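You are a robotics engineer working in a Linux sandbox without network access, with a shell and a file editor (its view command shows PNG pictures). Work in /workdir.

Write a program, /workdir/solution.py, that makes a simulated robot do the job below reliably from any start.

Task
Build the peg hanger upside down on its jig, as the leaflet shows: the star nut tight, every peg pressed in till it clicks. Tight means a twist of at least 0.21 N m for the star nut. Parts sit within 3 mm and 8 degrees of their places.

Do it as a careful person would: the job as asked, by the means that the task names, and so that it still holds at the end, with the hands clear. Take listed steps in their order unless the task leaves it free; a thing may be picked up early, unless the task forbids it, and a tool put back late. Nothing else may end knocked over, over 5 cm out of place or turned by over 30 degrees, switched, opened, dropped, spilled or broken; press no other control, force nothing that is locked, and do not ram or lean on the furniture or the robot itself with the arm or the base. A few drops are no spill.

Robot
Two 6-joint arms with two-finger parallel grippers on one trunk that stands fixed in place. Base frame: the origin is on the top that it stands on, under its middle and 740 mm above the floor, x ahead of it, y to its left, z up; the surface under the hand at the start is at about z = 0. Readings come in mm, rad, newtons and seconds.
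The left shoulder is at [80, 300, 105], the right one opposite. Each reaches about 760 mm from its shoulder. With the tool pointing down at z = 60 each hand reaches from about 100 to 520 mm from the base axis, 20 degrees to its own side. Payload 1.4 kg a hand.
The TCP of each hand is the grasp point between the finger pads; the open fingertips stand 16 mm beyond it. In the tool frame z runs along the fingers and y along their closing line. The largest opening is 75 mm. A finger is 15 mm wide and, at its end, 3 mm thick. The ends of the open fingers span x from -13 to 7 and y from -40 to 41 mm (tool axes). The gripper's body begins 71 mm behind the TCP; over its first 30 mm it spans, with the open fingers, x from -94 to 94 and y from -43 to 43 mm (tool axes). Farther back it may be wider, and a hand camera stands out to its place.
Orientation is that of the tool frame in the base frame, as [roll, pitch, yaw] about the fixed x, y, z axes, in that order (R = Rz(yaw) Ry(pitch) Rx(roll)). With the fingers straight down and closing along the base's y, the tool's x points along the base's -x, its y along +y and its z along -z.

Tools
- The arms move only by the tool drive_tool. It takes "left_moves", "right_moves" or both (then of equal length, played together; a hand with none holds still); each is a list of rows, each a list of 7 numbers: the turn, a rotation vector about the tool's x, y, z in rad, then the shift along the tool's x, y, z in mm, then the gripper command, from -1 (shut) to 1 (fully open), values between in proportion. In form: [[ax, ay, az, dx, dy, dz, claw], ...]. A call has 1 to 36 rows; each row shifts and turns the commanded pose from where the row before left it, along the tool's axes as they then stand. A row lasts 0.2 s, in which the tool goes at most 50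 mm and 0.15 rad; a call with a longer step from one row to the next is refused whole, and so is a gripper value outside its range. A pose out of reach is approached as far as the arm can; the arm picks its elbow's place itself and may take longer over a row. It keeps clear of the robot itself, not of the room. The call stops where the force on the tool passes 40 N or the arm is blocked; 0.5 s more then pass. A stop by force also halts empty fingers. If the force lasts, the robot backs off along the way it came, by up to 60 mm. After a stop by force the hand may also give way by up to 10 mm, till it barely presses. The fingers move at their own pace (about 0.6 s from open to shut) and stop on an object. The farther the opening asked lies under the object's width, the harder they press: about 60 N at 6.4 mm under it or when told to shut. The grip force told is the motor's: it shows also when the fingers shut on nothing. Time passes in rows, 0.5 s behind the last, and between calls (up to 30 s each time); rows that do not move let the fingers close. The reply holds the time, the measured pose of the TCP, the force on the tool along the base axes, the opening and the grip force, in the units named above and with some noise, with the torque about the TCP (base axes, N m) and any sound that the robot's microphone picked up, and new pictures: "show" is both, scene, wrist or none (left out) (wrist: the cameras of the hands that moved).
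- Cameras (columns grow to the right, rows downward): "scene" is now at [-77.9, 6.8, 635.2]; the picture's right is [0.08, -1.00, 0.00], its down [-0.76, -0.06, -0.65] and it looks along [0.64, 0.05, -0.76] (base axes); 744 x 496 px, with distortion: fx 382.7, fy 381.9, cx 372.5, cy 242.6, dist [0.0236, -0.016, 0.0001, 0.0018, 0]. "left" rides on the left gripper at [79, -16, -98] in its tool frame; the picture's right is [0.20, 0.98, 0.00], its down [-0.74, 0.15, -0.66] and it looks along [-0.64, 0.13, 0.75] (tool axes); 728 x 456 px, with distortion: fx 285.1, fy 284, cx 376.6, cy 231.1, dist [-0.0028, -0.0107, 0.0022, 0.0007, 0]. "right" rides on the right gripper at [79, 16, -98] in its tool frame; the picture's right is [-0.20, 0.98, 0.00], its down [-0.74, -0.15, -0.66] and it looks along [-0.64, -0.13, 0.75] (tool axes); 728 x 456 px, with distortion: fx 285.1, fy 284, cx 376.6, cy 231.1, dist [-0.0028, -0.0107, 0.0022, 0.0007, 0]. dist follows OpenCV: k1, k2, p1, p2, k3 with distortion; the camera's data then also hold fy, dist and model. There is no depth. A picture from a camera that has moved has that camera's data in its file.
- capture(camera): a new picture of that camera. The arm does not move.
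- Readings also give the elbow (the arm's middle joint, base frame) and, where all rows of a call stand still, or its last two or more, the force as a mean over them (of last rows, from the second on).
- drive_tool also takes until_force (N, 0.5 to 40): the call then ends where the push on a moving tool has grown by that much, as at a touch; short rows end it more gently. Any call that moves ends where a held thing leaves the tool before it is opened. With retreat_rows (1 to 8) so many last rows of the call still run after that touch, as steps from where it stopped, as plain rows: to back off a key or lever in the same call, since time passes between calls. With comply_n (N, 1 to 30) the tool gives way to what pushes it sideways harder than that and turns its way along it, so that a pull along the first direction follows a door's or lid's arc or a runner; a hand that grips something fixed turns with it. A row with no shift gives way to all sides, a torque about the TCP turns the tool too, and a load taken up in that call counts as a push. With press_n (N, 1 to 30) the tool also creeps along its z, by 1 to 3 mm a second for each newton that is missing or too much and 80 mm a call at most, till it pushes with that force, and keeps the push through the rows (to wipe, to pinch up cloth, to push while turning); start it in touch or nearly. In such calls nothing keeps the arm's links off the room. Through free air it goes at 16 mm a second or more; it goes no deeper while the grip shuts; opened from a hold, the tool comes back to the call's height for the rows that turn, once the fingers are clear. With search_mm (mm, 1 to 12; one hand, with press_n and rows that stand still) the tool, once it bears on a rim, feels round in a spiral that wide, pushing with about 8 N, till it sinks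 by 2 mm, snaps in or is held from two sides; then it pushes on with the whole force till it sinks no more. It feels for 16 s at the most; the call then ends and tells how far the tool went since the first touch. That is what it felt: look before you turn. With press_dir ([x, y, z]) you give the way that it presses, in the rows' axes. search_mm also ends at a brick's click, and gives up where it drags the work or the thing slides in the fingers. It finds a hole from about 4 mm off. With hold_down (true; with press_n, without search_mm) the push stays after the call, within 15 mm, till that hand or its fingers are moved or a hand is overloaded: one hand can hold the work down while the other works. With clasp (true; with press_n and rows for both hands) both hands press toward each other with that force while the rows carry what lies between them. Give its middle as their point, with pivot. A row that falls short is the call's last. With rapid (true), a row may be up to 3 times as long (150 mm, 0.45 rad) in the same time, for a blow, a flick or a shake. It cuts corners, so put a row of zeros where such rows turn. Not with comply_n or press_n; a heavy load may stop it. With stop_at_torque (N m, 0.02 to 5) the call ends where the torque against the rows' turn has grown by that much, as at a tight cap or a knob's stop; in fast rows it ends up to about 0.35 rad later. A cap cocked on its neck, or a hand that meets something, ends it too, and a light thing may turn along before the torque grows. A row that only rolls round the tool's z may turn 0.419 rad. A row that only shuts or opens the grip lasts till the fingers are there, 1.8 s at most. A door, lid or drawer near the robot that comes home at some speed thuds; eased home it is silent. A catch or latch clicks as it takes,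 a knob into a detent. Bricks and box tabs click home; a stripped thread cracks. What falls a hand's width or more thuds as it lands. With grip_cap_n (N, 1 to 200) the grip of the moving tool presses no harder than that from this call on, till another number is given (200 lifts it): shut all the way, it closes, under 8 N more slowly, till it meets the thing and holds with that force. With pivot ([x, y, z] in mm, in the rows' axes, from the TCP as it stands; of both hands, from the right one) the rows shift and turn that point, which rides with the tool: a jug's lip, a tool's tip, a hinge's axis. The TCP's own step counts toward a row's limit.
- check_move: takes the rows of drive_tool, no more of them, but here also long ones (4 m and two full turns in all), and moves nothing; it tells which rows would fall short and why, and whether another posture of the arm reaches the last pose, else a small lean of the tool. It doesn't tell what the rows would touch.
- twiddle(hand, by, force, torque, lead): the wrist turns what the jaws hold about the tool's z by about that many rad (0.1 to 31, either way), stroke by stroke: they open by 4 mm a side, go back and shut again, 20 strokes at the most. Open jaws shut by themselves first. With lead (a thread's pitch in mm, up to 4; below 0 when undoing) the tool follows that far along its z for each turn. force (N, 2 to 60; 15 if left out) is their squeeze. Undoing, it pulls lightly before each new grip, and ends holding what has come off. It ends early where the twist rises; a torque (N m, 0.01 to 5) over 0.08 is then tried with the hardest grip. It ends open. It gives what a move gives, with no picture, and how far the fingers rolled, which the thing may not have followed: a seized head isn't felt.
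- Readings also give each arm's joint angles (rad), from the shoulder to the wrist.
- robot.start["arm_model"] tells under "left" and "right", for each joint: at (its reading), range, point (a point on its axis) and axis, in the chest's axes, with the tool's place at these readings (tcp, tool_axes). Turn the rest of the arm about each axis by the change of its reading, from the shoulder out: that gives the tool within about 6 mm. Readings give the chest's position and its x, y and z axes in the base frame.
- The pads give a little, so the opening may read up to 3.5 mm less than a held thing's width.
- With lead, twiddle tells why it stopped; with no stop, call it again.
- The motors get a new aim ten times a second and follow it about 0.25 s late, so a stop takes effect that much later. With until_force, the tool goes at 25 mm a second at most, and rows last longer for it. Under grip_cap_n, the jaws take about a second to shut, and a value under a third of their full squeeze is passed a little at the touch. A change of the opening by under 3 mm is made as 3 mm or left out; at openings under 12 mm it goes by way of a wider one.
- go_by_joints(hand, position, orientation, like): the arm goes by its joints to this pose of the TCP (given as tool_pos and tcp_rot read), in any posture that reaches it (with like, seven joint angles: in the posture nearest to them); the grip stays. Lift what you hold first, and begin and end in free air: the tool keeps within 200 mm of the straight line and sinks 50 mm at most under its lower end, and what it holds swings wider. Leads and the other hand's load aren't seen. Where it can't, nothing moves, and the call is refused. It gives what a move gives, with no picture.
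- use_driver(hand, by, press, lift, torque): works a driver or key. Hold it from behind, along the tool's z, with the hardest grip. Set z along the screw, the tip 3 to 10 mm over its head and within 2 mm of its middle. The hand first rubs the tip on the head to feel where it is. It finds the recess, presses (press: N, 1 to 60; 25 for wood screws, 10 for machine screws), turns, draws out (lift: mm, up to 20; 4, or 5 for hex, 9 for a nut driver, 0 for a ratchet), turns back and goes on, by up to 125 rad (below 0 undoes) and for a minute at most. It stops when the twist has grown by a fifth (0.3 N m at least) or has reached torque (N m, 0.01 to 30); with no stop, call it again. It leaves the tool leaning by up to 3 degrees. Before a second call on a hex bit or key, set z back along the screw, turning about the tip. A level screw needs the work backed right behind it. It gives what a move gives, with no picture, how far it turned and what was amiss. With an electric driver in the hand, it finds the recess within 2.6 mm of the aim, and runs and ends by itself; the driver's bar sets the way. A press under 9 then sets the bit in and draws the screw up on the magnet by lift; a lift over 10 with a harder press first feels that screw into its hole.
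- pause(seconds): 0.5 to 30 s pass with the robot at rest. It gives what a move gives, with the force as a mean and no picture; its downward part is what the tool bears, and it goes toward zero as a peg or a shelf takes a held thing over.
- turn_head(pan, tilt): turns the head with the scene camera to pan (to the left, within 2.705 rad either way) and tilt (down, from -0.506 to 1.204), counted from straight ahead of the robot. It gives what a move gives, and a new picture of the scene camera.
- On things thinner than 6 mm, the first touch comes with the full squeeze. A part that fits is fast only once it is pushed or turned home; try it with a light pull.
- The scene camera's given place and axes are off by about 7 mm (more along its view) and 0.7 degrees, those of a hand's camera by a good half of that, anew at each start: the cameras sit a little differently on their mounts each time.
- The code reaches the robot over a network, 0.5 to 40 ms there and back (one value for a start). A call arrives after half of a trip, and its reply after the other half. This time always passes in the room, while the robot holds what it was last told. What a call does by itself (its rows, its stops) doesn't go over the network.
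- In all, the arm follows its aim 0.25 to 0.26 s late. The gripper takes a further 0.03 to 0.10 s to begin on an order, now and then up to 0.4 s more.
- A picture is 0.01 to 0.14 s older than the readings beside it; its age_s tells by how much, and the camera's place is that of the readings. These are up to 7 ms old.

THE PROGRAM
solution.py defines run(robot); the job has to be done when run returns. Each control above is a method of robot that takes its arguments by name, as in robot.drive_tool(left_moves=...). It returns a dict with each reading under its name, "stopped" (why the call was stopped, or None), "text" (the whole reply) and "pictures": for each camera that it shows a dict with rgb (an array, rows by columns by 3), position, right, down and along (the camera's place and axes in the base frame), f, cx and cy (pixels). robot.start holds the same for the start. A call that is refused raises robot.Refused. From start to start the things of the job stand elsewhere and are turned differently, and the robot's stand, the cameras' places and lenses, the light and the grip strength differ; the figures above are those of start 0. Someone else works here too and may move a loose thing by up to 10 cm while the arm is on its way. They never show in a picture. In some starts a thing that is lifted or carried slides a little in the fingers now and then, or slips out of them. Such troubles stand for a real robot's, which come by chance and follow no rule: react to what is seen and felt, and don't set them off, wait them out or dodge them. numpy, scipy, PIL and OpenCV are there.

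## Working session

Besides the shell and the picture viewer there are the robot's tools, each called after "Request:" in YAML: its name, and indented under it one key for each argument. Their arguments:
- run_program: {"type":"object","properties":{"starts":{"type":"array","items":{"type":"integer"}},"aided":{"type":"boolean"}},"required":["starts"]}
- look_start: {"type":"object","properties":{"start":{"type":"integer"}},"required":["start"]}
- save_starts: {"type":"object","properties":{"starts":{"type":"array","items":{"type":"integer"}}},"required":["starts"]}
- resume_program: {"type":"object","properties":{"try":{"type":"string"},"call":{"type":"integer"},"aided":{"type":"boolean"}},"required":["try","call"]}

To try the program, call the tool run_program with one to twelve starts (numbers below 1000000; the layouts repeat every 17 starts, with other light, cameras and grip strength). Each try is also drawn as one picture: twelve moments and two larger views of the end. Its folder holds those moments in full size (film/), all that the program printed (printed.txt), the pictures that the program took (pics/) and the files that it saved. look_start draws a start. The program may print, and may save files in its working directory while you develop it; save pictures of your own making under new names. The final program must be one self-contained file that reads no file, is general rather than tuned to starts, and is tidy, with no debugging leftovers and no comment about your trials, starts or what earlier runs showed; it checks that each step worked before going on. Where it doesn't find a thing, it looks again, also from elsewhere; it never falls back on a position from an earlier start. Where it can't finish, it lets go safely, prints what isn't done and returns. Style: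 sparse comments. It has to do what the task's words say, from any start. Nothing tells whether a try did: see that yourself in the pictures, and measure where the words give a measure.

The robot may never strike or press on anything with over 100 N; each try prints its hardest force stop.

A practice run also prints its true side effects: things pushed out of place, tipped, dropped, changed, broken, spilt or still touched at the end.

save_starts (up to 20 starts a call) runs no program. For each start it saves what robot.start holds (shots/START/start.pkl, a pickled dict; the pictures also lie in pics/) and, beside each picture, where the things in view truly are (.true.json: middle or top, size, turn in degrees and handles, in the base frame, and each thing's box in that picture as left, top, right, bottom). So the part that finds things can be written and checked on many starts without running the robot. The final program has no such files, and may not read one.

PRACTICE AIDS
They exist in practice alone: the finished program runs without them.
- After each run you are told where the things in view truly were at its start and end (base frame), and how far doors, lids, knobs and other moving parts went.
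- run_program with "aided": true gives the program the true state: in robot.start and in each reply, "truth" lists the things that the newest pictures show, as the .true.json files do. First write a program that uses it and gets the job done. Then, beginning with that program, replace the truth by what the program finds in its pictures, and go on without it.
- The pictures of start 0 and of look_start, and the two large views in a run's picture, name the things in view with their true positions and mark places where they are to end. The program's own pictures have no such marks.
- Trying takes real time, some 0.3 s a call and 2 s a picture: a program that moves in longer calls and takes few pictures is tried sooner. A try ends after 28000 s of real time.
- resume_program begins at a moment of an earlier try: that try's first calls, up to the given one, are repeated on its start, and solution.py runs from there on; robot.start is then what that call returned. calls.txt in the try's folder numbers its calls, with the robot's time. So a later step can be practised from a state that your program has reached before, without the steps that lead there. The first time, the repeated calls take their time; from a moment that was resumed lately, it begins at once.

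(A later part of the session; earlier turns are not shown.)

Request:
run_program:
  starts: [85,86,87,88,89,90,91,92,93,96,100,101]

```text
start 85: the program ran to its end; ended at 1303 s after 1169 calls; force stops 0; side effects: none; picture: runs/029_start85/film.png
truly, at the start (base frame, mm): hanger arm middle [262.0, 235.0, 9.0], turned 8.0 degrees; hanger arm middle [332.0, 318.0, 9.0], turned 25.0 degrees; hanger arm middle [323.0, 397.0, 9.0], turned -178.0 degrees; hanger arm middle [254.0, 465.0, 9.0], turned -10.0 degrees; lock disc middle [459.0, 315.0, 9.0], turned -89.0 degrees; large yellow peg middle [167.0, -239.0, 43.0], turned -92.0 degrees; small red peg middle [169.0, -187.0, 34.0], turned -92.0 degrees; large yellow peg middle [221.0, -189.0, 43.0], turned -92.0 degrees; small red peg middle [165.0, -290.0, 34.0], turned -92.0 degrees; large yellow peg middle [273.0, -191.0, 43.0], turned -92.0 degrees; small red peg middle [219.0, -241.0, 34.0], turned -92.0 degrees; large yellow peg middle [269.0, -295.0, 43.0], turned -92.0 degrees; small red peg middle [271.0, -243.0, 34.0], turned -92.0 degrees; star nut middle [405.0, -138.0, 17.0], turned -66.0 degrees; green peg middle [217.0, -293.0, 39.0], turned -92.0 degrees; peg stand middle [219.0, -241.0, 8.0], turned -92.0 degrees
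truly, at the end (base frame, mm): hanger arm middle [257.0, -14.0, 102.0], turned -134.0 degrees; hanger arm middle [384.0, 111.0, 102.0], turned 44.0 degrees; hanger arm middle [257.0, 112.0, 102.0], turned 135.0 degrees; hanger arm middle [382.0, -13.0, 102.0], turned -45.0 degrees; lock disc middle [319.0, 49.0, 116.0], turned -137.0 degrees; large yellow peg middle [256.0, 113.0, 139.0], turned -44.0 degrees; small red peg middle [214.0, 156.0, 130.0], turned -45.0 degrees; large yellow peg middle [256.0, -15.0, 139.0], turned -135.0 degrees; small red peg middle [428.0, 153.0, 130.0], turned -137.0 degrees; large yellow peg middle [383.0, -14.0, 139.0], turned -45.0 degrees; small red peg middle [214.0, -58.0, 131.0], turned -134.0 degrees; large yellow peg middle [384.0, 111.0, 139.0], turned -136.0 degrees; small red peg middle [425.0, -56.0, 131.0], turned -45.0 degrees; star nut middle [320.0, 49.0, 141.0], turned -134.0 degrees; green peg middle [320.0, 49.0, 182.0], turned -136.0 degrees; peg stand middle [220.0, -240.0, 8.0], turned -92.0 degrees
Trying again: out of the left arm's reach
Trying again: out of the left arm's reach
Trying again: the right arm was stopped on its way
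Trying again: out of the left arm's reach
The peg hanger is built.

start 86: the program ran to its end; ended at 1102 s after 978 calls; force stops 0; side effects: none; picture: runs/029_start86/film.png
truly, at the start (base frame, mm): hanger arm middle [280.0, 257.0, 9.0], turned -30.0 degrees; hanger arm middle [345.0, 337.0, 9.0], turned 10.0 degrees; hanger arm middle [333.0, 390.0, 9.0], turned 175.0 degrees; hanger arm middle [392.0, 463.0, 9.0], turned -14.0 degrees; lock disc middle [567.0, 253.0, 9.0], turned -100.0 degrees; large yellow peg middle [229.0, -221.0, 43.0], turned -102.0 degrees; small red peg middle [240.0, -170.0, 34.0], turned -102.0 degrees; large yellow peg middle [290.0, -181.0, 43.0], turned -102.0 degrees; small red peg middle [218.0, -272.0, 34.0], turned -102.0 degrees; large yellow peg middle [341.0, -192.0, 43.0], turned -102.0 degrees; small red peg middle [280.0, -232.0, 34.0], turned -102.0 degrees; large yellow peg middle [320.0, -293.0, 43.0], turned -102.0 degrees; small red peg middle [331.0, -243.0, 34.0], turned -102.0 degrees; star nut middle [413.0, -256.0, 17.0], turned -87.0 degrees; green peg middle [269.0, -283.0, 39.0], turned -102.0 degrees; peg stand middle [280.0, -232.0, 8.0], turned -102.0 degrees
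truly, at the end (base frame, mm): hanger arm middle [257.0, -13.0, 102.0], turned -135.0 degrees; hanger arm middle [382.0, -13.0, 102.0], turned -45.0 degrees; hanger arm middle [258.0, 114.0, 102.0], turned 134.0 degrees; hanger arm middle [383.0, 113.0, 102.0], turned 45.0 degrees; lock disc middle [320.0, 51.0, 116.0], turned -132.0 degrees; large yellow peg middle [382.0, -14.0, 139.0], turned -45.0 degrees; small red peg middle [426.0, 156.0, 130.0], turned -135.0 degrees; large yellow peg middle [257.0, 115.0, 139.0], turned -46.0 degrees; small red peg middle [214.0, -56.0, 130.0], turned -134.0 degrees; large yellow peg middle [383.0, 113.0, 139.0], turned -136.0 degrees; small red peg middle [425.0, -56.0, 131.0], turned -45.0 degrees; large yellow peg middle [256.0, -13.0, 139.0], turned -134.0 degrees; small red peg middle [215.0, 158.0, 130.0], turned -45.0 degrees; star nut middle [320.0, 50.0, 141.0], turned -76.0 degrees; green peg middle [320.0, 51.0, 182.0], turned -136.0 degrees; peg stand middle [279.0, -232.0, 8.0], turned -102.0 degrees
The peg hanger is built.

start 87: the program ran to its end; ended at 248 s after 159 calls; force stops 0; side effects: none; picture: runs/029_start87/film.png
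truly, at the start (base frame, mm): hanger arm middle [422.0, 352.0, 9.0], turned 6.0 degrees; hanger arm middle [261.0, 424.0, 9.0], turned -1.0 degrees; hanger arm middle [223.0, 468.0, 9.0], turned -178.0 degrees; hanger arm middle [307.0, 577.0, 9.0], turned 27.0 degrees; lock disc middle [475.0, 436.0, 9.0], turned -106.0 degrees; large yellow peg middle [163.0, -115.0, 43.0], turned -111.0 degrees; small red peg middle [182.0, -67.0, 34.0], turned -111.0 degrees; large yellow peg middle [230.0, -85.0, 43.0], turned -111.0 degrees; small red peg middle [144.0, -164.0, 34.0], turned -111.0 degrees; large yellow peg middle [279.0, -104.0, 43.0], turned -111.0 degrees; small red peg middle [212.0, -134.0, 34.0], turned -111.0 degrees; large yellow peg middle [241.0, -201.0, 43.0], turned -111.0 degrees; small red peg middle [260.0, -152.0, 34.0], turned -111.0 degrees; star nut middle [492.0, -132.0, 17.0], turned -81.0 degrees; green peg middle [193.0, -182.0, 39.0], turned -111.0 degrees; hanger hub middle [320.0, 150.0, 72.0], turned -45.0 degrees
truly, at the end (base frame, mm): hanger arm middle [422.0, 352.0, 9.0], turned 6.0 degrees; hanger arm middle [258.0, 86.0, 102.0], turned -135.0 degrees; hanger arm middle [223.0, 468.0, 9.0], turned -178.0 degrees; lock disc middle [475.0, 436.0, 9.0], turned -106.0 degrees; large yellow peg middle [163.0, -115.0, 43.0], turned -111.0 degrees; small red peg middle [182.0, -67.0, 34.0], turned -111.0 degrees; large yellow peg middle [230.0, -85.0, 43.0], turned -111.0 degrees; small red peg middle [144.0, -164.0, 34.0], turned -111.0 degrees; large yellow peg middle [279.0, -104.0, 43.0], turned -111.0 degrees; small red peg middle [212.0, -134.0, 34.0], turned -111.0 degrees; large yellow peg middle [241.0, -201.0,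 43.0], turned -111.0 degrees; small red peg middle [260.0, -152.0, 34.0], turned -111.0 degrees; star nut middle [492.0, -132.0, 17.0], turned -81.0 degrees; green peg middle [193.0, -182.0, 39.0], turned -111.0 degrees; hanger hub middle [320.0, 150.0, 72.0], turned -45.0 degrees; peg stand middle [212.0, -134.0, 8.0], turned -111.0 degrees
Trying again: the hanger arm is not where it seemed to be
Trying again: the hanger arm is not where it seemed to be
Trying again: no hand can get at the hanger arm
Trying again: no hand can get at the hanger arm
Trying again: no hand can get at the hanger arm
Trying again: no hand can get at the hanger arm
Trying again: no hand can get at the hanger arm
Trying again: no hand can get at the hanger arm
Trying again: no hand can get at the hanger arm
Trying again: no hand can get at the hanger arm
Trying again: no hand can get at the hanger arm
Trying again: no hand can get at the hanger arm
Trying again: no hand can get at the hanger arm
Not done: hanger arm, hanger arm, hanger arm, lock disc, star nut, tightening the star nut, yellow peg, yellow peg, yellow peg, yellow peg, red peg, red peg, red peg, red peg, green peg, setting the hanger square on its jig

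start 88: the program ran to its end; ended at 1049 s after 917 calls; force stops 0; side effects: none; picture: runs/029_start88/film.png
truly, at the start (base frame, mm): hanger arm middle [319.0, -109.0, 9.0], turned 2.0 degrees; hanger arm middle [334.0, 24.0, 9.0], turned -1.0 degrees; hanger arm middle [334.0, 79.0, 9.0], turned 178.0 degrees; hanger arm middle [308.0, 180.0, 9.0], turned 0.0 degrees; lock disc middle [460.0, -62.0, 9.0], turned -110.0 degrees; large yellow peg middle [253.0, -540.0, 43.0], turned -80.0 degrees; small red peg middle [243.0, -489.0, 34.0], turned -80.0 degrees; large yellow peg middle [295.0, -479.0, 43.0], turned -80.0 degrees; small red peg middle [262.0, -591.0, 34.0], turned -80.0 degrees; large yellow peg middle [346.0, -470.0, 43.0], turned -80.0 degrees; small red peg middle [304.0, -530.0, 34.0], turned -80.0 degrees; large yellow peg middle [364.0, -572.0, 43.0], turned -80.0 degrees; small red peg middle [355.0, -521.0, 34.0], turned -80.0 degrees; star nut middle [491.0, -453.0, 17.0], turned -107.0 degrees; green peg middle [313.0, -582.0, 39.0], turned -80.0 degrees; peg stand middle [304.0, -530.0, 8.0], turned -80.0 degrees
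truly, at the end (base frame, mm): hanger arm middle [257.0, -186.0, 102.0], turned 135.0 degrees; hanger arm middle [383.0, -188.0, 102.0], turned 44.0 degrees; hanger arm middle [256.0, -312.0, 102.0], turned -135.0 degrees; hanger arm middle [381.0, -314.0, 102.0], turned -45.0 degrees; lock disc middle [319.0, -250.0, 116.0], turned -115.0 degrees; large yellow peg middle [383.0, -188.0, 139.0], turned 46.0 degrees; small red peg middle [213.0, -355.0, 131.0], turned -134.0 degrees; large yellow peg middle [255.0, -313.0, 139.0], turned -134.0 degrees; small red peg middle [426.0, -146.0, 130.0], turned 44.0 degrees; large yellow peg middle [256.0, -186.0, 139.0], turned -45.0 degrees; small red peg middle [424.0, -358.0, 130.0], turned -45.0 degrees; large yellow peg middle [382.0, -315.0, 139.0], turned -46.0 degrees; small red peg middle [214.0, -143.0, 131.0], turned -44.0 degrees; star nut middle [319.0, -250.0, 141.0], turned -146.0 degrees; green peg middle [319.0, -250.0, 182.0], turned -47.0 degrees; hanger hub middle [319.0, -250.0, 72.0], turned -47.0 degrees
Trying again: the stand with the pegs is not to be seen
The peg hanger is built.

start 89: the program ran to its end; ended at 1167 s after 1014 calls; force stops 0; side effects: none; picture: runs/029_start89/film.png
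truly, at the start (base frame, mm): hanger arm middle [276.0, 231.0, 9.0], turned -4.0 degrees; hanger arm middle [271.0, 300.0, 9.0], turned 26.0 degrees; hanger arm middle [311.0, 391.0, 9.0], turned -170.0 degrees; hanger arm middle [303.0, 484.0, 9.0], turned 23.0 degrees; lock disc middle [466.0, 240.0, 9.0], turned -64.0 degrees; large yellow peg middle [169.0, -272.0, 43.0], turned -72.0 degrees; small red peg middle [153.0, -222.0, 34.0], turned -72.0 degrees; large yellow peg middle [203.0, -207.0, 43.0], turned -72.0 degrees; small red peg middle [185.0, -321.0, 34.0], turned -72.0 degrees; large yellow peg middle [253.0, -191.0, 43.0], turned -72.0 degrees; small red peg middle [219.0, -256.0, 34.0], turned -72.0 degrees; large yellow peg middle [284.0, -290.0, 43.0], turned -72.0 degrees; small red peg middle [268.0, -240.0, 34.0], turned -72.0 degrees; star nut middle [418.0, -255.0, 17.0], turned -73.0 degrees; green peg middle [234.0, -306.0, 39.0], turned -72.0 degrees; peg stand middle [219.0, -256.0, 8.0], turned -72.0 degrees
truly, at the end (base frame, mm): hanger arm middle [258.0, -13.0, 102.0], turned -134.0 degrees; hanger arm middle [383.0, 113.0, 102.0], turned 45.0 degrees; hanger arm middle [258.0, 114.0, 102.0], turned 135.0 degrees; hanger arm middle [383.0, -12.0, 102.0], turned -45.0 degrees; lock disc middle [321.0, 51.0, 116.0], turned -98.0 degrees; large yellow peg middle [384.0, -13.0, 139.0], turned -45.0 degrees; small red peg middle [426.0, 157.0, 131.0], turned 46.0 degrees; large yellow peg middle [257.0, 114.0, 139.0], turned -44.0 degrees; small red peg middle [216.0, -57.0, 130.0], turned 47.0 degrees; large yellow peg middle [384.0, 114.0, 139.0], turned -135.0 degrees; small red peg middle [427.0, -55.0, 130.0], turned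 -44.0 degrees; large yellow peg middle [258.0, -14.0, 139.0], turned -134.0 degrees; small red peg middle [215.0, 157.0, 131.0], turned 135.0 degrees; star nut middle [321.0, 50.0, 141.0], turned -54.0 degrees; green peg middle [321.0, 51.0, 182.0], turned 45.0 degrees; peg stand middle [219.0, -255.0, 8.0], turned -73.0 degrees
Trying again: the star nut is not where it was
Trying again: the yellow peg is not where it was
Trying again: the red peg is not where it was
The peg hanger is built.

start 90: the program ran to its end; ended at 1064 s after 950 calls; force stops 0; side effects: none; picture: runs/029_start90/film.png
truly, at the start (base frame, mm): hanger arm middle [208.0, 150.0, 9.0], turned 3.0 degrees; hanger arm middle [216.0, 213.0, 9.0], turned -3.0 degrees; hanger arm middle [319.0, 277.0, 9.0], turned 174.0 degrees; hanger arm middle [338.0, 383.0, 9.0], turned 0.0 degrees; lock disc middle [454.0, 196.0, 9.0], turned -90.0 degrees; large yellow peg middle [250.0, -336.0, 43.0], turned -72.0 degrees; small red peg middle [234.0, -286.0, 34.0], turned -72.0 degrees; large yellow peg middle [284.0, -271.0, 43.0], turned -72.0 degrees; small red peg middle [265.0, -385.0, 34.0], turned -72.0 degrees; large yellow peg middle [333.0, -255.0, 43.0], turned -72.0 degrees; small red peg middle [299.0, -320.0, 34.0], turned -72.0 degrees; large yellow peg middle [365.0, -354.0, 43.0], turned -72.0 degrees; small red peg middle [349.0, -305.0, 34.0], turned -72.0 degrees; star nut middle [459.0, -256.0, 17.0], turned -108.0 degrees; green peg middle [315.0, -370.0, 39.0], turned -72.0 degrees; peg stand middle [299.0, -320.0, 8.0], turned -72.0 degrees
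truly, at the end (base frame, mm): hanger arm middle [384.0, 13.0, 102.0], turned 45.0 degrees; hanger arm middle [257.0, -112.0, 102.0], turned -135.0 degrees; hanger arm middle [259.0, 14.0, 102.0], turned 135.0 degrees; hanger arm middle [383.0, -113.0, 102.0], turned -45.0 degrees; lock disc middle [321.0, -50.0, 116.0], turned -171.0 degrees; large yellow peg middle [385.0, 13.0, 139.0], turned 45.0 degrees; small red peg middle [214.0, -155.0, 131.0], turned 45.0 degrees; large yellow peg middle [257.0, -113.0, 139.0], turned 45.0 degrees; small red peg middle [427.0, 56.0, 130.0], turned 44.0 degrees; large yellow peg middle [258.0, 15.0, 139.0], turned -46.0 degrees; small red peg middle [216.0, 57.0, 131.0], turned -45.0 degrees; large yellow peg middle [384.0, -114.0, 139.0], turned -45.0 degrees; small red peg middle [426.0, -157.0, 131.0], turned -45.0 degrees; star nut middle [321.0, -50.0, 141.0], turned -132.0 degrees; green peg middle [321.0, -50.0, 182.0], turned -46.0 degrees; peg stand middle [297.0, -322.0, 8.0], turned -72.0 degrees
Trying again: the left arm was stopped on its way
Trying again: the left arm was stopped on its way
The peg hanger is built.

start 91: the program ran to its end; ended at 1096 s after 953 calls; force stops 0; side effects: none; picture: runs/029_start91/film.png
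truly, at the start (base frame, mm): hanger arm middle [281.0, 243.0, 9.0], turned -3.0 degrees; hanger arm middle [240.0, 293.0, 9.0], turned -9.0 degrees; hanger arm middle [273.0, 380.0, 9.0], turned 170.0 degrees; hanger arm middle [229.0, 466.0, 9.0], turned -17.0 degrees; lock disc middle [466.0, 314.0, 9.0], turned -110.0 degrees; large yellow peg middle [245.0, -226.0, 43.0], turned -55.0 degrees; small red peg middle [215.0, -184.0, 34.0], turned -55.0 degrees; large yellow peg middle [258.0, -154.0, 43.0], turned -55.0 degrees; small red peg middle [275.0, -269.0, 34.0], turned -55.0 degrees; large yellow peg middle [300.0, -124.0, 43.0], turned -55.0 degrees; small red peg middle [288.0, -196.0, 34.0], turned -55.0 degrees; large yellow peg middle [360.0, -209.0, 43.0], turned -55.0 degrees; small red peg middle [330.0, -166.0, 34.0], turned -55.0 degrees; star nut middle [532.0, -146.0, 17.0], turned -79.0 degrees; green peg middle [318.0, -239.0, 39.0], turned -55.0 degrees; peg stand middle [288.0, -196.0, 8.0], turned -55.0 degrees
truly, at the end (base frame, mm): hanger arm middle [382.0, 114.0, 102.0], turned 46.0 degrees; hanger arm middle [258.0, -13.0, 102.0], turned -134.0 degrees; hanger arm middle [257.0, 114.0, 102.0], turned 136.0 degrees; hanger arm middle [384.0, -11.0, 102.0], turned -43.0 degrees; lock disc middle [320.0, 52.0, 116.0], turned -149.0 degrees; large yellow peg middle [383.0, 115.0, 139.0], turned 44.0 degrees; small red peg middle [425.0, 158.0, 131.0], turned 44.0 degrees; large yellow peg middle [257.0, -13.0, 139.0], turned -133.0 degrees; small red peg middle [216.0, -57.0, 131.0], turned 46.0 degrees; large yellow peg middle [256.0, 114.0, 139.0], turned -44.0 degrees; small red peg middle [428.0, -52.0, 131.0], turned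 -44.0 degrees; large yellow peg middle [384.0, -11.0, 139.0], turned -43.0 degrees; small red peg middle [213.0, 156.0, 130.0], turned -45.0 degrees; star nut middle [320.0, 51.0, 141.0], turned -73.0 degrees; green peg middle [320.0, 51.0, 182.0], turned -45.0 degrees; peg stand middle [287.0, -198.0, 8.0], turned -55.0 degrees
Trying again: the hanger arm is not where it was
The peg hanger is built.

start 92: the program ran to its end; ended at 1054 s after 951 calls; force stops 0; side effects: none; picture: runs/029_start92/film.png
truly, at the start (base frame, mm): hanger arm middle [216.0, 136.0, 9.0], turned -3.0 degrees; hanger arm middle [248.0, 187.0, 9.0], turned -9.0 degrees; hanger arm middle [364.0, 300.0, 9.0], turned -177.0 degrees; hanger arm middle [356.0, 367.0, 9.0], turned 13.0 degrees; lock disc middle [469.0, 203.0, 9.0], turned -119.0 degrees; large yellow peg middle [267.0, -288.0, 43.0], turned -111.0 degrees; small red peg middle [286.0, -240.0, 34.0], turned -111.0 degrees; large yellow peg middle [335.0, -259.0, 43.0], turned -111.0 degrees; small red peg middle [248.0, -337.0, 34.0], turned -111.0 degrees; large yellow peg middle [383.0, -277.0, 43.0], turned -111.0 degrees; small red peg middle [316.0, -307.0, 34.0], turned -111.0 degrees; large yellow peg middle [345.0, -374.0, 43.0], turned -111.0 degrees; small red peg middle [364.0, -326.0, 34.0], turned -111.0 degrees; star nut middle [498.0, -335.0, 17.0], turned -64.0 degrees; green peg middle [297.0, -356.0, 39.0], turned -111.0 degrees; peg stand middle [316.0, -307.0, 8.0], turned -111.0 degrees
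truly, at the end (base frame, mm): hanger arm middle [382.0, 14.0, 102.0], turned 46.0 degrees; hanger arm middle [258.0, -112.0, 102.0], turned -134.0 degrees; hanger arm middle [257.0, 13.0, 102.0], turned 135.0 degrees; hanger arm middle [383.0, -112.0, 102.0], turned -44.0 degrees; lock disc middle [321.0, -49.0, 116.0], turned -167.0 degrees; large yellow peg middle [257.0, -113.0, 139.0], turned -134.0 degrees; small red peg middle [425.0, 57.0, 130.0], turned -134.0 degrees; large yellow peg middle [383.0, 14.0, 139.0], turned -135.0 degrees; small red peg middle [215.0, -156.0, 131.0], turned -134.0 degrees; large yellow peg middle [384.0, -113.0, 139.0], turned -44.0 degrees; small red peg middle [214.0, 56.0, 131.0], turned -45.0 degrees; large yellow peg middle [256.0, 14.0, 139.0], turned -45.0 degrees; small red peg middle [427.0, -154.0, 131.0], turned -44.0 degrees; star nut middle [320.0, -49.0, 141.0], turned -34.0 degrees; green peg middle [320.0, -48.0, 182.0], turned -134.0 degrees; peg stand middle [316.0, -307.0, 8.0], turned -111.0 degrees
Trying again: the star nut is not where it was
The peg hanger is built.

start 93: the program ran to its end; ended at 1199 s after 1058 calls; force stops 0; side effects: none; picture: runs/029_start93/film.png
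truly, at the start (base frame, mm): hanger arm middle [311.0, 229.0, 9.0], turned -11.0 degrees; hanger arm middle [397.0, 297.0, 9.0], turned 0.0 degrees; hanger arm middle [221.0, 354.0, 9.0], turned 153.0 degrees; hanger arm middle [312.0, 477.0, 9.0], turned -21.0 degrees; lock disc middle [542.0, 284.0, 9.0], turned -115.0 degrees; large yellow peg middle [182.0, -275.0, 43.0], turned -103.0 degrees; small red peg middle [194.0, -225.0, 34.0], turned -103.0 degrees; large yellow peg middle [245.0, -237.0, 43.0], turned -103.0 degrees; small red peg middle [171.0, -326.0, 34.0], turned -103.0 degrees; large yellow peg middle [296.0, -248.0, 43.0], turned -103.0 degrees; small red peg middle [233.0, -287.0, 34.0], turned -103.0 degrees; large yellow peg middle [272.0, -350.0, 43.0], turned -103.0 degrees; small red peg middle [284.0, -299.0, 34.0], turned -103.0 degrees; star nut middle [465.0, -114.0, 17.0], turned -110.0 degrees; green peg middle [221.0, -338.0, 39.0], turned -103.0 degrees; peg stand middle [233.0, -287.0, 8.0], turned -103.0 degrees
truly, at the end (base frame, mm): hanger arm middle [382.0, -13.0, 102.0], turned -45.0 degrees; hanger arm middle [383.0, 113.0, 102.0], turned 45.0 degrees; hanger arm middle [258.0, 114.0, 102.0], turned 135.0 degrees; hanger arm middle [256.0, -11.0, 102.0], turned -136.0 degrees; lock disc middle [319.0, 50.0, 116.0], turned -150.0 degrees; large yellow peg middle [383.0, -14.0, 139.0], turned -45.0 degrees; small red peg middle [215.0, 157.0, 130.0], turned -45.0 degrees; large yellow peg middle [257.0, 115.0, 139.0], turned -46.0 degrees; small red peg middle [426.0, 156.0, 131.0], turned 44.0 degrees; large yellow peg middle [383.0, 113.0, 139.0], turned -136.0 degrees; small red peg middle [212.0, -54.0, 130.0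], turned -135.0 degrees; large yellow peg middle [255.0, -12.0, 139.0], turned -136.0 degrees; small red peg middle [425.0, -56.0, 131.0], turned -45.0 degrees; star nut middle [320.0, 50.0, 141.0], turned 164.0 degrees; green peg middle [320.0, 51.0, 182.0], turned 43.0 degrees; peg stand middle [234.0, -287.0, 8.0], turned -103.0 degrees
The peg hanger is built.

start 96: the program ran to its end; ended at 892 s after 747 calls; force stops 0; side effects: none; picture: runs/029_start96/film.png
truly, at the start (base frame, mm): hanger arm middle [326.0, 223.0, 9.0], turned -9.0 degrees; hanger arm middle [306.0, 289.0, 9.0], turned -11.0 degrees; hanger arm middle [215.0, 372.0, 9.0], turned -156.0 degrees; hanger arm middle [427.0, 439.0, 9.0], turned -14.0 degrees; lock disc middle [476.0, 241.0, 9.0], turned -97.0 degrees; large yellow peg middle [188.0, -249.0, 43.0], turned -127.0 degrees; small red peg middle [220.0, -208.0, 34.0], turned -127.0 degrees; large yellow peg middle [261.0, -239.0, 43.0], turned -127.0 degrees; small red peg middle [157.0, -291.0, 34.0], turned -127.0 degrees; large yellow peg middle [303.0, -271.0, 43.0], turned -127.0 degrees; small red peg middle [230.0, -281.0, 34.0], turned -127.0 degrees; large yellow peg middle [240.0, -354.0, 43.0], turned -127.0 degrees; small red peg middle [271.0, -312.0, 34.0], turned -127.0 degrees; star nut middle [442.0, -276.0, 17.0], turned -97.0 degrees; green peg middle [199.0, -322.0, 39.0], turned -127.0 degrees; peg stand middle [230.0, -281.0, 8.0], turned -127.0 degrees
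truly, at the end (base frame, mm): hanger arm middle [381.0, -14.0, 102.0], turned -45.0 degrees; hanger arm middle [255.0, -13.0, 102.0], turned -135.0 degrees; hanger arm middle [257.0, 114.0, 102.0], turned 134.0 degrees; hanger arm middle [382.0, 112.0, 102.0], turned 45.0 degrees; lock disc middle [319.0, 50.0, 116.0], turned -132.0 degrees; large yellow peg middle [383.0, 112.0, 139.0], turned -135.0 degrees; small red peg middle [424.0, -57.0, 130.0], turned -45.0 degrees; large yellow peg middle [381.0, -14.0, 139.0], turned -45.0 degrees; large yellow peg middle [256.0, 115.0, 139.0], turned -46.0 degrees; small red peg middle [230.0, -281.0, 34.0], turned -127.0 degrees; large yellow peg middle [255.0, -14.0, 139.0], turned -135.0 degrees; small red peg middle [271.0, -312.0, 34.0], turned -127.0 degrees; star nut middle [319.0, 50.0, 141.0], turned -75.0 degrees; green peg middle [198.0, -322.0, 39.0], turned -127.0 degrees; peg stand middle [230.0, -281.0, 8.0], turned -127.0 degrees; hanger hub middle [319.0, 50.0, 72.0], turned -46.0 degrees
Trying again: no hand can get at the red peg
Trying again: no hand can get at the red peg
Trying again: no hand can get at the red peg
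Trying again: no hand can get at the red peg
Trying again: no hand can get at the red peg
Trying again: no hand can get at the red peg
Trying again: no hand can get at the red peg
Trying again: no hand can get at the red peg
Trying again: no hand can get at the red peg
Trying again: no hand can get at the red peg
Trying again: no hand can get at the red peg
Not done: red peg, red peg, red peg, green peg, setting the hanger square on its jig

start 100: the program ran to its end; ended at 1075 s after 966 calls; force stops 0; side effects: none; picture: runs/029_start100/film.png
truly, at the start (base frame, mm): hanger arm middle [523.0, 191.0, 9.0], turned -44.0 degrees; hanger arm middle [377.0, 271.0, 9.0], turned -39.0 degrees; hanger arm middle [636.0, 281.0, 9.0], turned 136.0 degrees; hanger arm middle [563.0, 241.0, 9.0], turned -39.0 degrees; lock disc middle [674.0, 125.0, 9.0], turned -131.0 degrees; large yellow peg middle [125.0, -61.0, 43.0], turned -102.0 degrees; small red peg middle [136.0, -10.0, 34.0], turned -102.0 degrees; large yellow peg middle [187.0, -20.0, 43.0], turned -102.0 degrees; small red peg middle [115.0, -112.0, 34.0], turned -102.0 degrees; large yellow peg middle [238.0, -31.0, 43.0], turned -102.0 degrees; small red peg middle [176.0, -71.0, 34.0], turned -102.0 degrees; large yellow peg middle [217.0, -133.0, 43.0], turned -102.0 degrees; small red peg middle [227.0, -82.0, 34.0], turned -102.0 degrees; star nut middle [257.0, -214.0, 17.0], turned -144.0 degrees; green peg middle [166.0, -122.0, 39.0], turned -102.0 degrees; hanger hub middle [332.0, 92.0, 72.0], turned -90.0 degrees
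truly, at the end (base frame, mm): hanger arm middle [334.0, 4.0, 102.0], turned -89.0 degrees; hanger arm middle [333.0, 181.0, 102.0], turned 90.0 degrees; hanger arm middle [244.0, 93.0, 102.0], turned -180.0 degrees; hanger arm middle [421.0, 94.0, 102.0], turned 1.0 degrees; lock disc middle [333.0, 93.0, 116.0], turned -143.0 degrees; large yellow peg middle [423.0, 94.0, 139.0], turned 1.0 degrees; small red peg middle [183.0, 92.0, 130.0], turned 0.0 degrees; large yellow peg middle [333.0, 182.0, 139.0], turned -90.0 degrees; small red peg middle [482.0, 96.0, 131.0], turned 0.0 degrees; large yellow peg middle [334.0, 3.0, 139.0], turned -90.0 degrees; small red peg middle [333.0, 242.0, 131.0], turned -90.0 degrees; large yellow peg middle [243.0, 93.0, 139.0], turned 0.0 degrees; small red peg middle [335.0, -57.0, 131.0], turned -89.0 degrees; star nut middle [333.0, 93.0, 141.0], turned 140.0 degrees; green peg middle [333.0, 92.0, 182.0], turned -90.0 degrees; hanger hub middle [333.0, 93.0, 72.0], turned -90.0 degrees
The peg hanger is built.

start 101: the program ran to its end; ended at 1181 s after 1042 calls; force stops 0; side effects: none; picture: runs/029_start101/film.png
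truly, at the start (base frame, mm): hanger arm middle [481.0, 301.0, 9.0], turned -68.0 degrees; hanger arm middle [542.0, 402.0, 9.0], turned -70.0 degrees; hanger arm middle [618.0, 433.0, 9.0], turned 140.0 degrees; hanger arm middle [687.0, 460.0, 9.0], turned -32.0 degrees; lock disc middle [739.0, 201.0, 9.0], turned -132.0 degrees; large yellow peg middle [186.0, 49.0, 43.0], turned -115.0 degrees; small red peg middle [208.0, 96.0, 34.0], turned -115.0 degrees; large yellow peg middle [255.0, 74.0, 43.0], turned -115.0 degrees; small red peg middle [164.0, 2.0, 34.0], turned -115.0 degrees; large yellow peg middle [302.0, 52.0, 43.0], turned -115.0 degrees; small red peg middle [233.0, 27.0, 34.0], turned -115.0 degrees; large yellow peg middle [258.0, -42.0, 43.0], turned -115.0 degrees; small red peg middle [280.0, 5.0, 34.0], turned -115.0 degrees; star nut middle [379.0, -105.0, 17.0], turned -131.0 degrees; green peg middle [211.0, -20.0, 39.0], turned -115.0 degrees; leaflet middle [579.0, -139.0, 133.0], turned -132.0 degrees
truly, at the end (base frame, mm): hanger arm middle [404.0, 74.0, 102.0], turned -90.0 degrees; hanger arm middle [493.0, 163.0, 102.0], turned 1.0 degrees; hanger arm middle [315.0, 162.0, 102.0], turned -179.0 degrees; hanger arm middle [404.0, 252.0, 102.0], turned 90.0 degrees; lock disc middle [404.0, 163.0, 116.0], turned -144.0 degrees; large yellow peg middle [314.0, 162.0, 139.0], turned -179.0 degrees; small red peg middle [404.0, 13.0, 130.0], turned -90.0 degrees; large yellow peg middle [404.0, 73.0, 139.0], turned -89.0 degrees; small red peg middle [554.0, 164.0, 131.0], turned 1.0 degrees; large yellow peg middle [405.0, 253.0, 139.0], turned 90.0 degrees; small red peg middle [254.0, 161.0, 131.0], turned -179.0 degrees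; large yellow peg middle [494.0, 163.0, 139.0], turned 1.0 degrees; small red peg middle [405.0, 313.0, 131.0], turned -90.0 degrees; star nut middle [404.0, 163.0, 141.0], turned -117.0 degrees; green peg middle [404.0, 163.0, 182.0], turned -90.0 degrees; hanger hub middle [404.0, 163.0, 72.0], turned -90.0 degrees
Trying again: the hanger arm is not where it seemed to be
Trying again: out of the left arm's reach
Trying again: out of the left arm's reach
Trying again: the lock disc is not where it was
Trying again: the lock disc is not where it was
The peg hanger is built.
```

View /workdir/runs/029_start87/film.png

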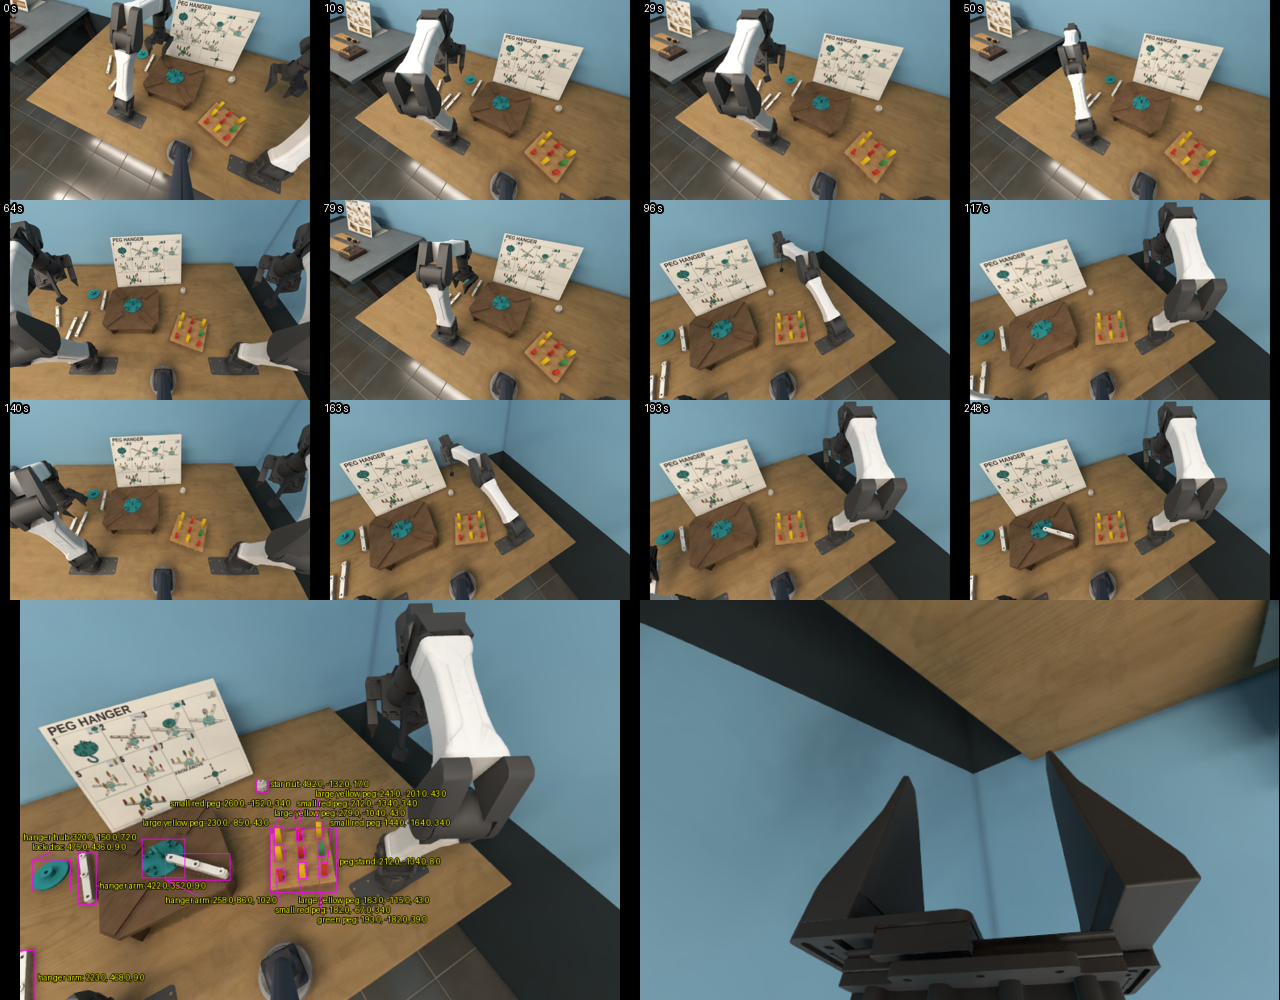

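```bash
cd /workdir && cat src/d_arm.py && ls runs/029_start87 runs/029_start87/pics | head -70
```

```text
# ---------------------------------------------------------------- keeping clear

FINGER_BALLS = np.array([(x, y, z, r) for z, xs, y, r in (
    (12.5, (-8, -2.5, 3), 1.5, 3), (5, (-12, -5, 2), 2, 3.5), (-3, (-18, -9, 1), 3, 4), (-13, (-27, -18, -9, 0), 4, 5),
    (-25, (-36, -19, -2), 7, 7), (-38, (-46, -25, -4), 10, 9), (-55, (-62, -35, -7), 13, 12),
    (-70, (-80, -44, -10), 12, 15)) for x in xs], float)
PALM_BALLS = np.array([(x, y, -90, 22) for x in (-68, -20) for y in (-28, 0, 28)]
                      + [(-44, 0, -120, 36), (-44, 0, -160, 36), (-85, 0, -105, 25)], float)
CAMERA_BALL = np.array([87., -17.5, -108])


def moved_balls(T, balls):
    return np.c_[apply(T, balls[:, :3]), balls[:, 3]]


def hand_balls(hand, gap):
    """Balls that cover the gripper and its camera, in the tool's axes; the fingers come first."""
    finger = FINGER_BALLS + [0, gap / 2, 0, 0]
    camera, root = CAMERA_BALL * [1, SIDE[hand], 1], np.array([-44., 0, -135])
    stalk = [(*(camera + k * (root - camera)), 8) for k in (.18, .3, .42, .54, .66)]
    return np.vstack([finger, finger * [1, -1, 1, 1], PALM_BALLS, [(*camera, 19)], stalk])


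def arm_balls(hand, q, on_tool):
    points, axes, T = chain(hand, q)
    links = [(*(points[4] + 75 * axes[4] + k * (points[3] - points[4])), 48) for k in (-.3, .3)]
    links += [(*(points[i] + k * (points[i - 1] - points[i])), 44) for i, count in ((4, 2), (3, 5))
              for k in np.arange(count) / count]
    return np.vstack([moved_balls(T, on_tool), links])


def upper_arm_balls(hand, q):
    points = chain(hand, q)[0]
    return np.array([(*(points[1] + k * (points[2] - points[1])), 52) for k in np.linspace(-.25, 1, 8)])


def fold_gap(hand, q):
    """How far the hand's camera and the heel of its gripper are from its own upper arm."""
    points, _, T = chain(hand, q)
    link, X = points[2] - points[1], apply(T, [CAMERA_BALL * [1, SIDE[hand], 1], (-80, 28, -80), (-80, -28, -80)]) - points[1]
    return np.min(norm(X - np.outer(np.clip(X @ link / UPPER ** 2, 0, 1), link)) - [71, 62, 62])


class Obstacles:
    """Tells how far balls are from each of a list of things, and (last) from the table and the robot."""

    def __init__(self, things, balls=()):
        groups = [[(thing.T @ T, size) for T, size in thing.shape.blocks] for thing in things]
        groups.append([(pose((0, 0, -500)), (5000, 5000, 500, 0)), (pose((-30, 0, 350)), (70, 70, 350, 70))]
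                      + [(pose(base + 70 * UP), (58, 58, 70, 58)) for base in BASE.values()]
                      + [(pose(ball[:3]), (ball[3],) * 4) for ball in balls])
        self.starts = np.cumsum([0] + [len(group) for group in groups[:-1]])
        self.frames = np.array([inv(T)[:3] for group in groups for T, _ in group])
        self.sizes = np.array([size for group in groups for _, size in group], float)

    def gaps(self, balls):
        X = np.abs(self.frames[:, :, :3] @ balls[:, :3].T + self.frames[:, :, 3:])
        half_x, half_y, half_z, corner = self.sizes.T[:, :, None]
        dx, dy, dz = X[:, 0] - half_x + corner, X[:, 1] - half_y + corner, X[:, 2] - half_z
        level = np.hypot(np.maximum(dx, 0), np.maximum(dy, 0)) + np.minimum(np.maximum(dx, dy), 0) - corner
        gap = np.hypot(np.maximum(level, 0), np.maximum(dz, 0)) + np.minimum(np.maximum(level, dz), 0)
        return np.minimum.reduceat((gap - balls[:, 3]).min(1), self.starts)


# ---------------------------------------------------------------- calibration

class Calibration:
    """A Kalman filter for what lies between readings and truth. For each arm: the joints' offsets, their sag,
    their play (which changes as the arm moves) and the camera's seat; and a level shift of all that is on the table."""
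    PLAY = np.array([2, 2.5, 2.5, 3, 3, 3]) * 1e-3
    SPREAD = np.r_[np.array([.8, .9, .9, 3, 2, 2]) * DEG, 0, 1.5e-5, 2e-5, 4e-5, 4e-5, 4e-5, PLAY, 4, 4, 7, [.5 * DEG] * 3]
    FIRST = {'left': 0, 'right': 24}

    def __init__(self):
        self.x = np.zeros(51)
        self.P = np.diag(np.r_[self.SPREAD, self.SPREAD, 9, 9, 1.2 * DEG] ** 2)
        self.last = {}

    def slopes(self, hand, q):
        levers = jacobian(hand, q, apply(forward(hand, q), [-35, 0, -100]))[2] + [0, 250, 220, 40, 0, 0]
        return np.hstack([np.eye(6), np.diag(levers), np.eye(6)])

    def joint_errors(self, hand, q):
        k = self.FIRST[hand]
        return self.slopes(hand, q) @ self.x[k:k + 18]

    def seat(self, hand):
        k = self.FIRST[hand]
        return self.x[k + 18:k + 24]

    def moved_to(self, hand, q):
        keep = np.exp(-norm(q - self.last.get(hand, q)) / 0.6 - 0.03)
        self.last[hand] = q
        play = self.FIRST[hand] + np.arange(12, 18)
        self.x[play] *= keep
        self.P[play] *= keep
        self.P[:, play] *= keep
        self.P[play, play] += (1 - keep ** 2) * self.PLAY ** 2

    def seat_slopes(self, hand):
        J = np.zeros((6, 51))
        J[:, self.FIRST[hand] + 18:self.FIRST[hand] + 24] = np.eye(6)
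        return J

    def camera_slopes(self, hand, q, camera, centre):
        """How the state moves the camera, in its own axes, against the things on the table."""
        J, own = self.seat_slopes(hand), np.kron(np.eye(2), camera[:3, :3].T)
        k = self.FIRST[hand]
        J[:, k:k + 18] = own @ jacobian(hand, q, camera[:3, 3]) @ self.slopes(hand, q)
        J[:, 48:] = -own @ np.array([np.eye(6)[0], np.eye(6)[1], np.r_[np.cross(UP, camera[:3, 3] - centre), UP]]).T
        return J

    def spread(self, J):
        return J @ self.P @ J.T + np.diag([.15] * 3 + [.03 * DEG] * 3) ** 2

    def learn(self, J, change, cov):
        """Takes in a fit that began with the spread of J, moved the camera by change and left it cov.
        Returns the level shift (x, y, yaw) that is due for the things on the table."""
        before = self.spread(J)
        gain = self.P @ J.T @ np.linalg.inv(before)
        self.x += gain @ change
        self.P -= gain @ (before - cov) @ gain.T
        shift, self.x[48:] = self.x[48:].copy(), 0
        return shift


# ---------------------------------------------------------------- moving an arm

class Trouble(Exception):
    """A step did not go as planned."""


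def read_pose(reply, hand):
    return pose(reply[hand + '_tool_pos'], Rotation.from_euler('xyz', reply[hand + '_tcp_rot']).as_matrix())


def fell_short(reply):
    return bool(reply['stopped']) or 'out of reach' in reply['text']


class Arm:
    """Moves one arm. Joint angles and poses are the true ones, as far as the calibration knows them."""
    WIDEST, MOST_LEAD = 75., np.array([4, 4, 5, .03, .03, .03])

    def __init__(self, link, calibration, hand):
        self.link, self.calibration, self.hand = link, calibration, hand
        self.aim = self.wanted = self.reading
        self.claw = 2 * min(self.gap / self.WIDEST, 1) - 1
        self.camera_seat = inv(read_pose(link.reply, hand)) @ View(link.reply['pictures'][hand]).T
        self.held = self.hold = None
        self.cut_short = False

    @property
    def reading(self):
        return inverse(self.hand, read_pose(self.link.reply, self.hand))

    @property
    def q(self):
        return self.reading + self.calibration.joint_errors(self.hand, self.reading)

    @property
    def T(self):
        return self.pose_at(self.reading)

    def pose_at(self, reading):
        return forward(self.hand, reading + self.calibration.joint_errors(self.hand, reading))

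    @property
    def gap(self):
        return self.link.reply[self.hand + '_finger_gap']

    @property
    def mount(self):
        return nudged(self.camera_seat, self.calibration.seat(self.hand))

    def as_read(self, q):
        return q - self.calibration.joint_errors(self.hand, q - self.calibration.joint_errors(self.hand, q))

    def room(self, q):
        """About how far these joint angles are from a limit, or from folding the arm into itself."""
        k = Calibration.FIRST[self.hand]
        room = joint_room(q - self.calibration.x[k:k + 6])
        return room if room < 0 else min(room, (fold_gap(self.hand, q) - 5) / 300)

    def holds_at(self, T):
        """Notes where the held part lies in the tool's axes. The pads lie flat on two faces of a peg."""
        turn = wrap(np.arctan2(T[1, 1], T[1, 0]), np.pi / 2) if self.held.kind in PEG_HEIGHT else 0
        self.hold = T @ upright(0, 0, 0, turn)

    def on_tool(self, gap=None):
        balls = hand_balls(self.hand, self.gap if gap is None else gap)
        return balls if self.held is None else np.vstack([balls, moved_balls(self.hold, self.held.shape.balls)])

    def balls(self):
        return np.vstack([arm_balls(self.hand, self.q, self.on_tool()), upper_arm_balls(self.hand, self.q)])

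    def fingers(self):
        return [Body(FINGERS[side], inv(self.mount) @ pose((0, side * self.gap / 2, 0)), held=True) for side in FINGERS]

    def play(self, aims, **options):
        """Commands the joint readings in aims, one a row."""
        reply = self.link.reply
        for first in range(0, len(aims), 36):
            poses, rows = [forward(self.hand, self.aim)], []
            for q in aims[first:first + 36]:
                step = offset(poses[-1], forward(self.hand, q))
                step[:3] = step[:3].round(1)  # the robot takes shifts in tenths of a mm
                poses.append(nudged(poses[-1], step))
                rows.append([*np.roll(step, 3).tolist(), self.claw])
            reply = self.link.call('drive_tool', **{self.hand + '_moves': rows}, **options)
            short = re.search(r'out of reach\D*(\d+)', reply['text'])
            self.aim = self.wanted = self.reading if reply['stopped'] else inverse(self.hand, poses[int(short[1]) if short else -1])
            if fell_short(reply):
                self.cut_short = True
                break
        if self.held and ('left the tool' in reply['text'] or self.gap < 5):
            part, self.held = self.held, None
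            part.T, part.state, part.fell = self.T @ self.hold, 'lost', True
            raise Trouble(f'the {name_of(part.kind)} slipped out of the {self.hand} hand')
        return reply

    def rows_to(self, path, step):
        """Rows of at most step mm along a path of joint readings."""
        aims, last = [], self.aim
        for q in path:
            between = [forward(self.hand, last + k * (q - last)) for k in np.linspace(0, 1, 7)]
            moves = np.array([offset(A, B) for A, B in zip(between, between[1:])])
            count = int(6 * max(norm(moves[:, :3]).max() / step, norm(moves[:, 3:]).max() / min(.13, step / 120))) + 1
            aims += [last + (q - last) * (k + 1) / count for k in range(count)]
            last = q
        return aims

    def follow(self, path, step=35., **options):
        if any(q is None or joint_room(self.as_read(q)) < 0.003 for q in path):
            raise Trouble(f'out of the {self.hand} arm\'s reach')
        reply = self.play(self.rows_to(map(self.as_read, path), step), **options)
        if fell_short(reply):
            raise Trouble(f'the {self.hand} arm was stopped on its way')
        return reply

    def straight(self, goal):
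        start = self.T
        count = int(norm(goal[:3, 3] - start[:3, 3]) / 12) + 1
        return [inverse(self.hand, pose(start[:3, 3] + (goal - start)[:3, 3] * k, blend(start, goal, k)[:3, :3]))
                for k in np.arange(1, count + 1) / count]

    def slide(self, goal, step=12., **options):
        return self.follow(self.straight(goal), step, **options)

    def track(self, goal, gain=.6, upward=1.):
        """A small step to a goal. The command leads by more, the more the steps before fell short."""
        wanted, aimed, now = (forward(self.hand, q) for q in (self.wanted, self.aim, self.reading))
        lead = apart(wanted, aimed) + gain * apart(now, wanted) * [1, 1, upward, 1, 1, 1]
        lead = np.clip(lead, -self.MOST_LEAD, self.MOST_LEAD)
        reply = self.follow([inverse(self.hand, pose(goal[:3, 3] + lead[:3], rotmat(lead[3:]) @ goal[:3, :3]))], 8)
        self.wanted = self.as_read(inverse(self.hand, goal))
        return reply

    def settle(self, goal, tolerance, point=(0, 0, 0), tries=6):
        """Steps till the point (tool axes) lies within tolerance of its goal; half of a miss in height counts."""
        for _ in range(tries):
            if norm((apply(self.T, point) - apply(goal, point)) * [1, 1, .5]) < tolerance:
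                return True
            self.track(goal, .8)
        return False

    def open(self, gap):
        self.claw = float(np.clip(2 * gap / self.WIDEST - 1, -1, 1))
        return self.play([self.aim])

    def shut(self, force=200):
        self.claw = -1.
        return self.play([self.aim] * 2, grip_cap_n=force)

    def sync(self):
        """After a stop the robot's command is not known exactly; this sets it to where the hand is."""
        reading, reply = self.reading, self.link.reply
        self.link.call('go_by_joints', hand=self.hand, position=reply[self.hand + '_tool_pos'], orientation=reply[self.hand + '_tcp_rot'])
        self.aim, self.wanted, self.cut_short = reading, reading, False

    def lifted(self, q, z, inward=0.):
        """Joint angles with the TCP raised to z and drawn in; it leans and moves outward as far as that takes."""
        T, least = forward(self.hand, q), min(0.05, self.room(q) - 1e-6)
        out, rise = unit((T[:3, 3] - BASE[self.hand]) * [1, 1, 0]), max(z - T[2, 3], 0)
        for slope, pitch in itertools.product((0, .3, .6), np.arange(0, 70, 2) * DEG):
            point = T[:3, 3] + UP * rise + out * (slope * rise - inward)
            higher = inverse(self.hand, pose(point, rotmat(np.cross(out, UP) * pitch) @ T[:3, :3]))
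            if self.room(higher) > least:
                return higher
        return None


class Link:
    """The robot, and its newest readings."""

    def __init__(self, robot):
        self.robot, self.reply = robot, robot.start

    def call(self, tool, **arguments):
        try:
            reply = getattr(self.robot, tool)(**arguments)
        except self.robot.Refused as refusal:
            raise Trouble(f'{tool} was refused: {refusal}') from refusal
        if 'left_tool_pos' in reply:
            self.reply = reply
        return reply
runs/029_start87:
calls.txt
film
film.png
pics
printed.txt
solution.py

runs/029_start87/pics:
000_left.json
000_left.png
000_right.json
000_right.png
000_scene.json
000_scene.png
004_scene.json
004_scene.png
005_scene.json
005_scene.png
009_right.json
009_right.png
011_right.json
011_right.png
014_right.json
014_right.png
019_left.json
019_left.png
022_left.json
022_left.png
024_left.json
024_left.png
028_left.json
028_left.png
031_left.json
031_left.png
035_left.json
035_left.png
036_left.json
036_left.png
040_left.json
040_left.png
041_left.json
041_left.png
044_left.json
044_left.png
047_scene.json
047_scene.png
050_left.json
050_left.png
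054_left.json
054_left.png
055_left.json
055_left.png
059_left.json
059_left.png
060_left.json
060_left.png
061_scene.json
061_scene.png
066_right.json
066_right.png
069_right.json
069_right.png
070_right.json
070_right.png
074_right.json
074_right.png
075_right.json
075_right.png
076_scene.json
```

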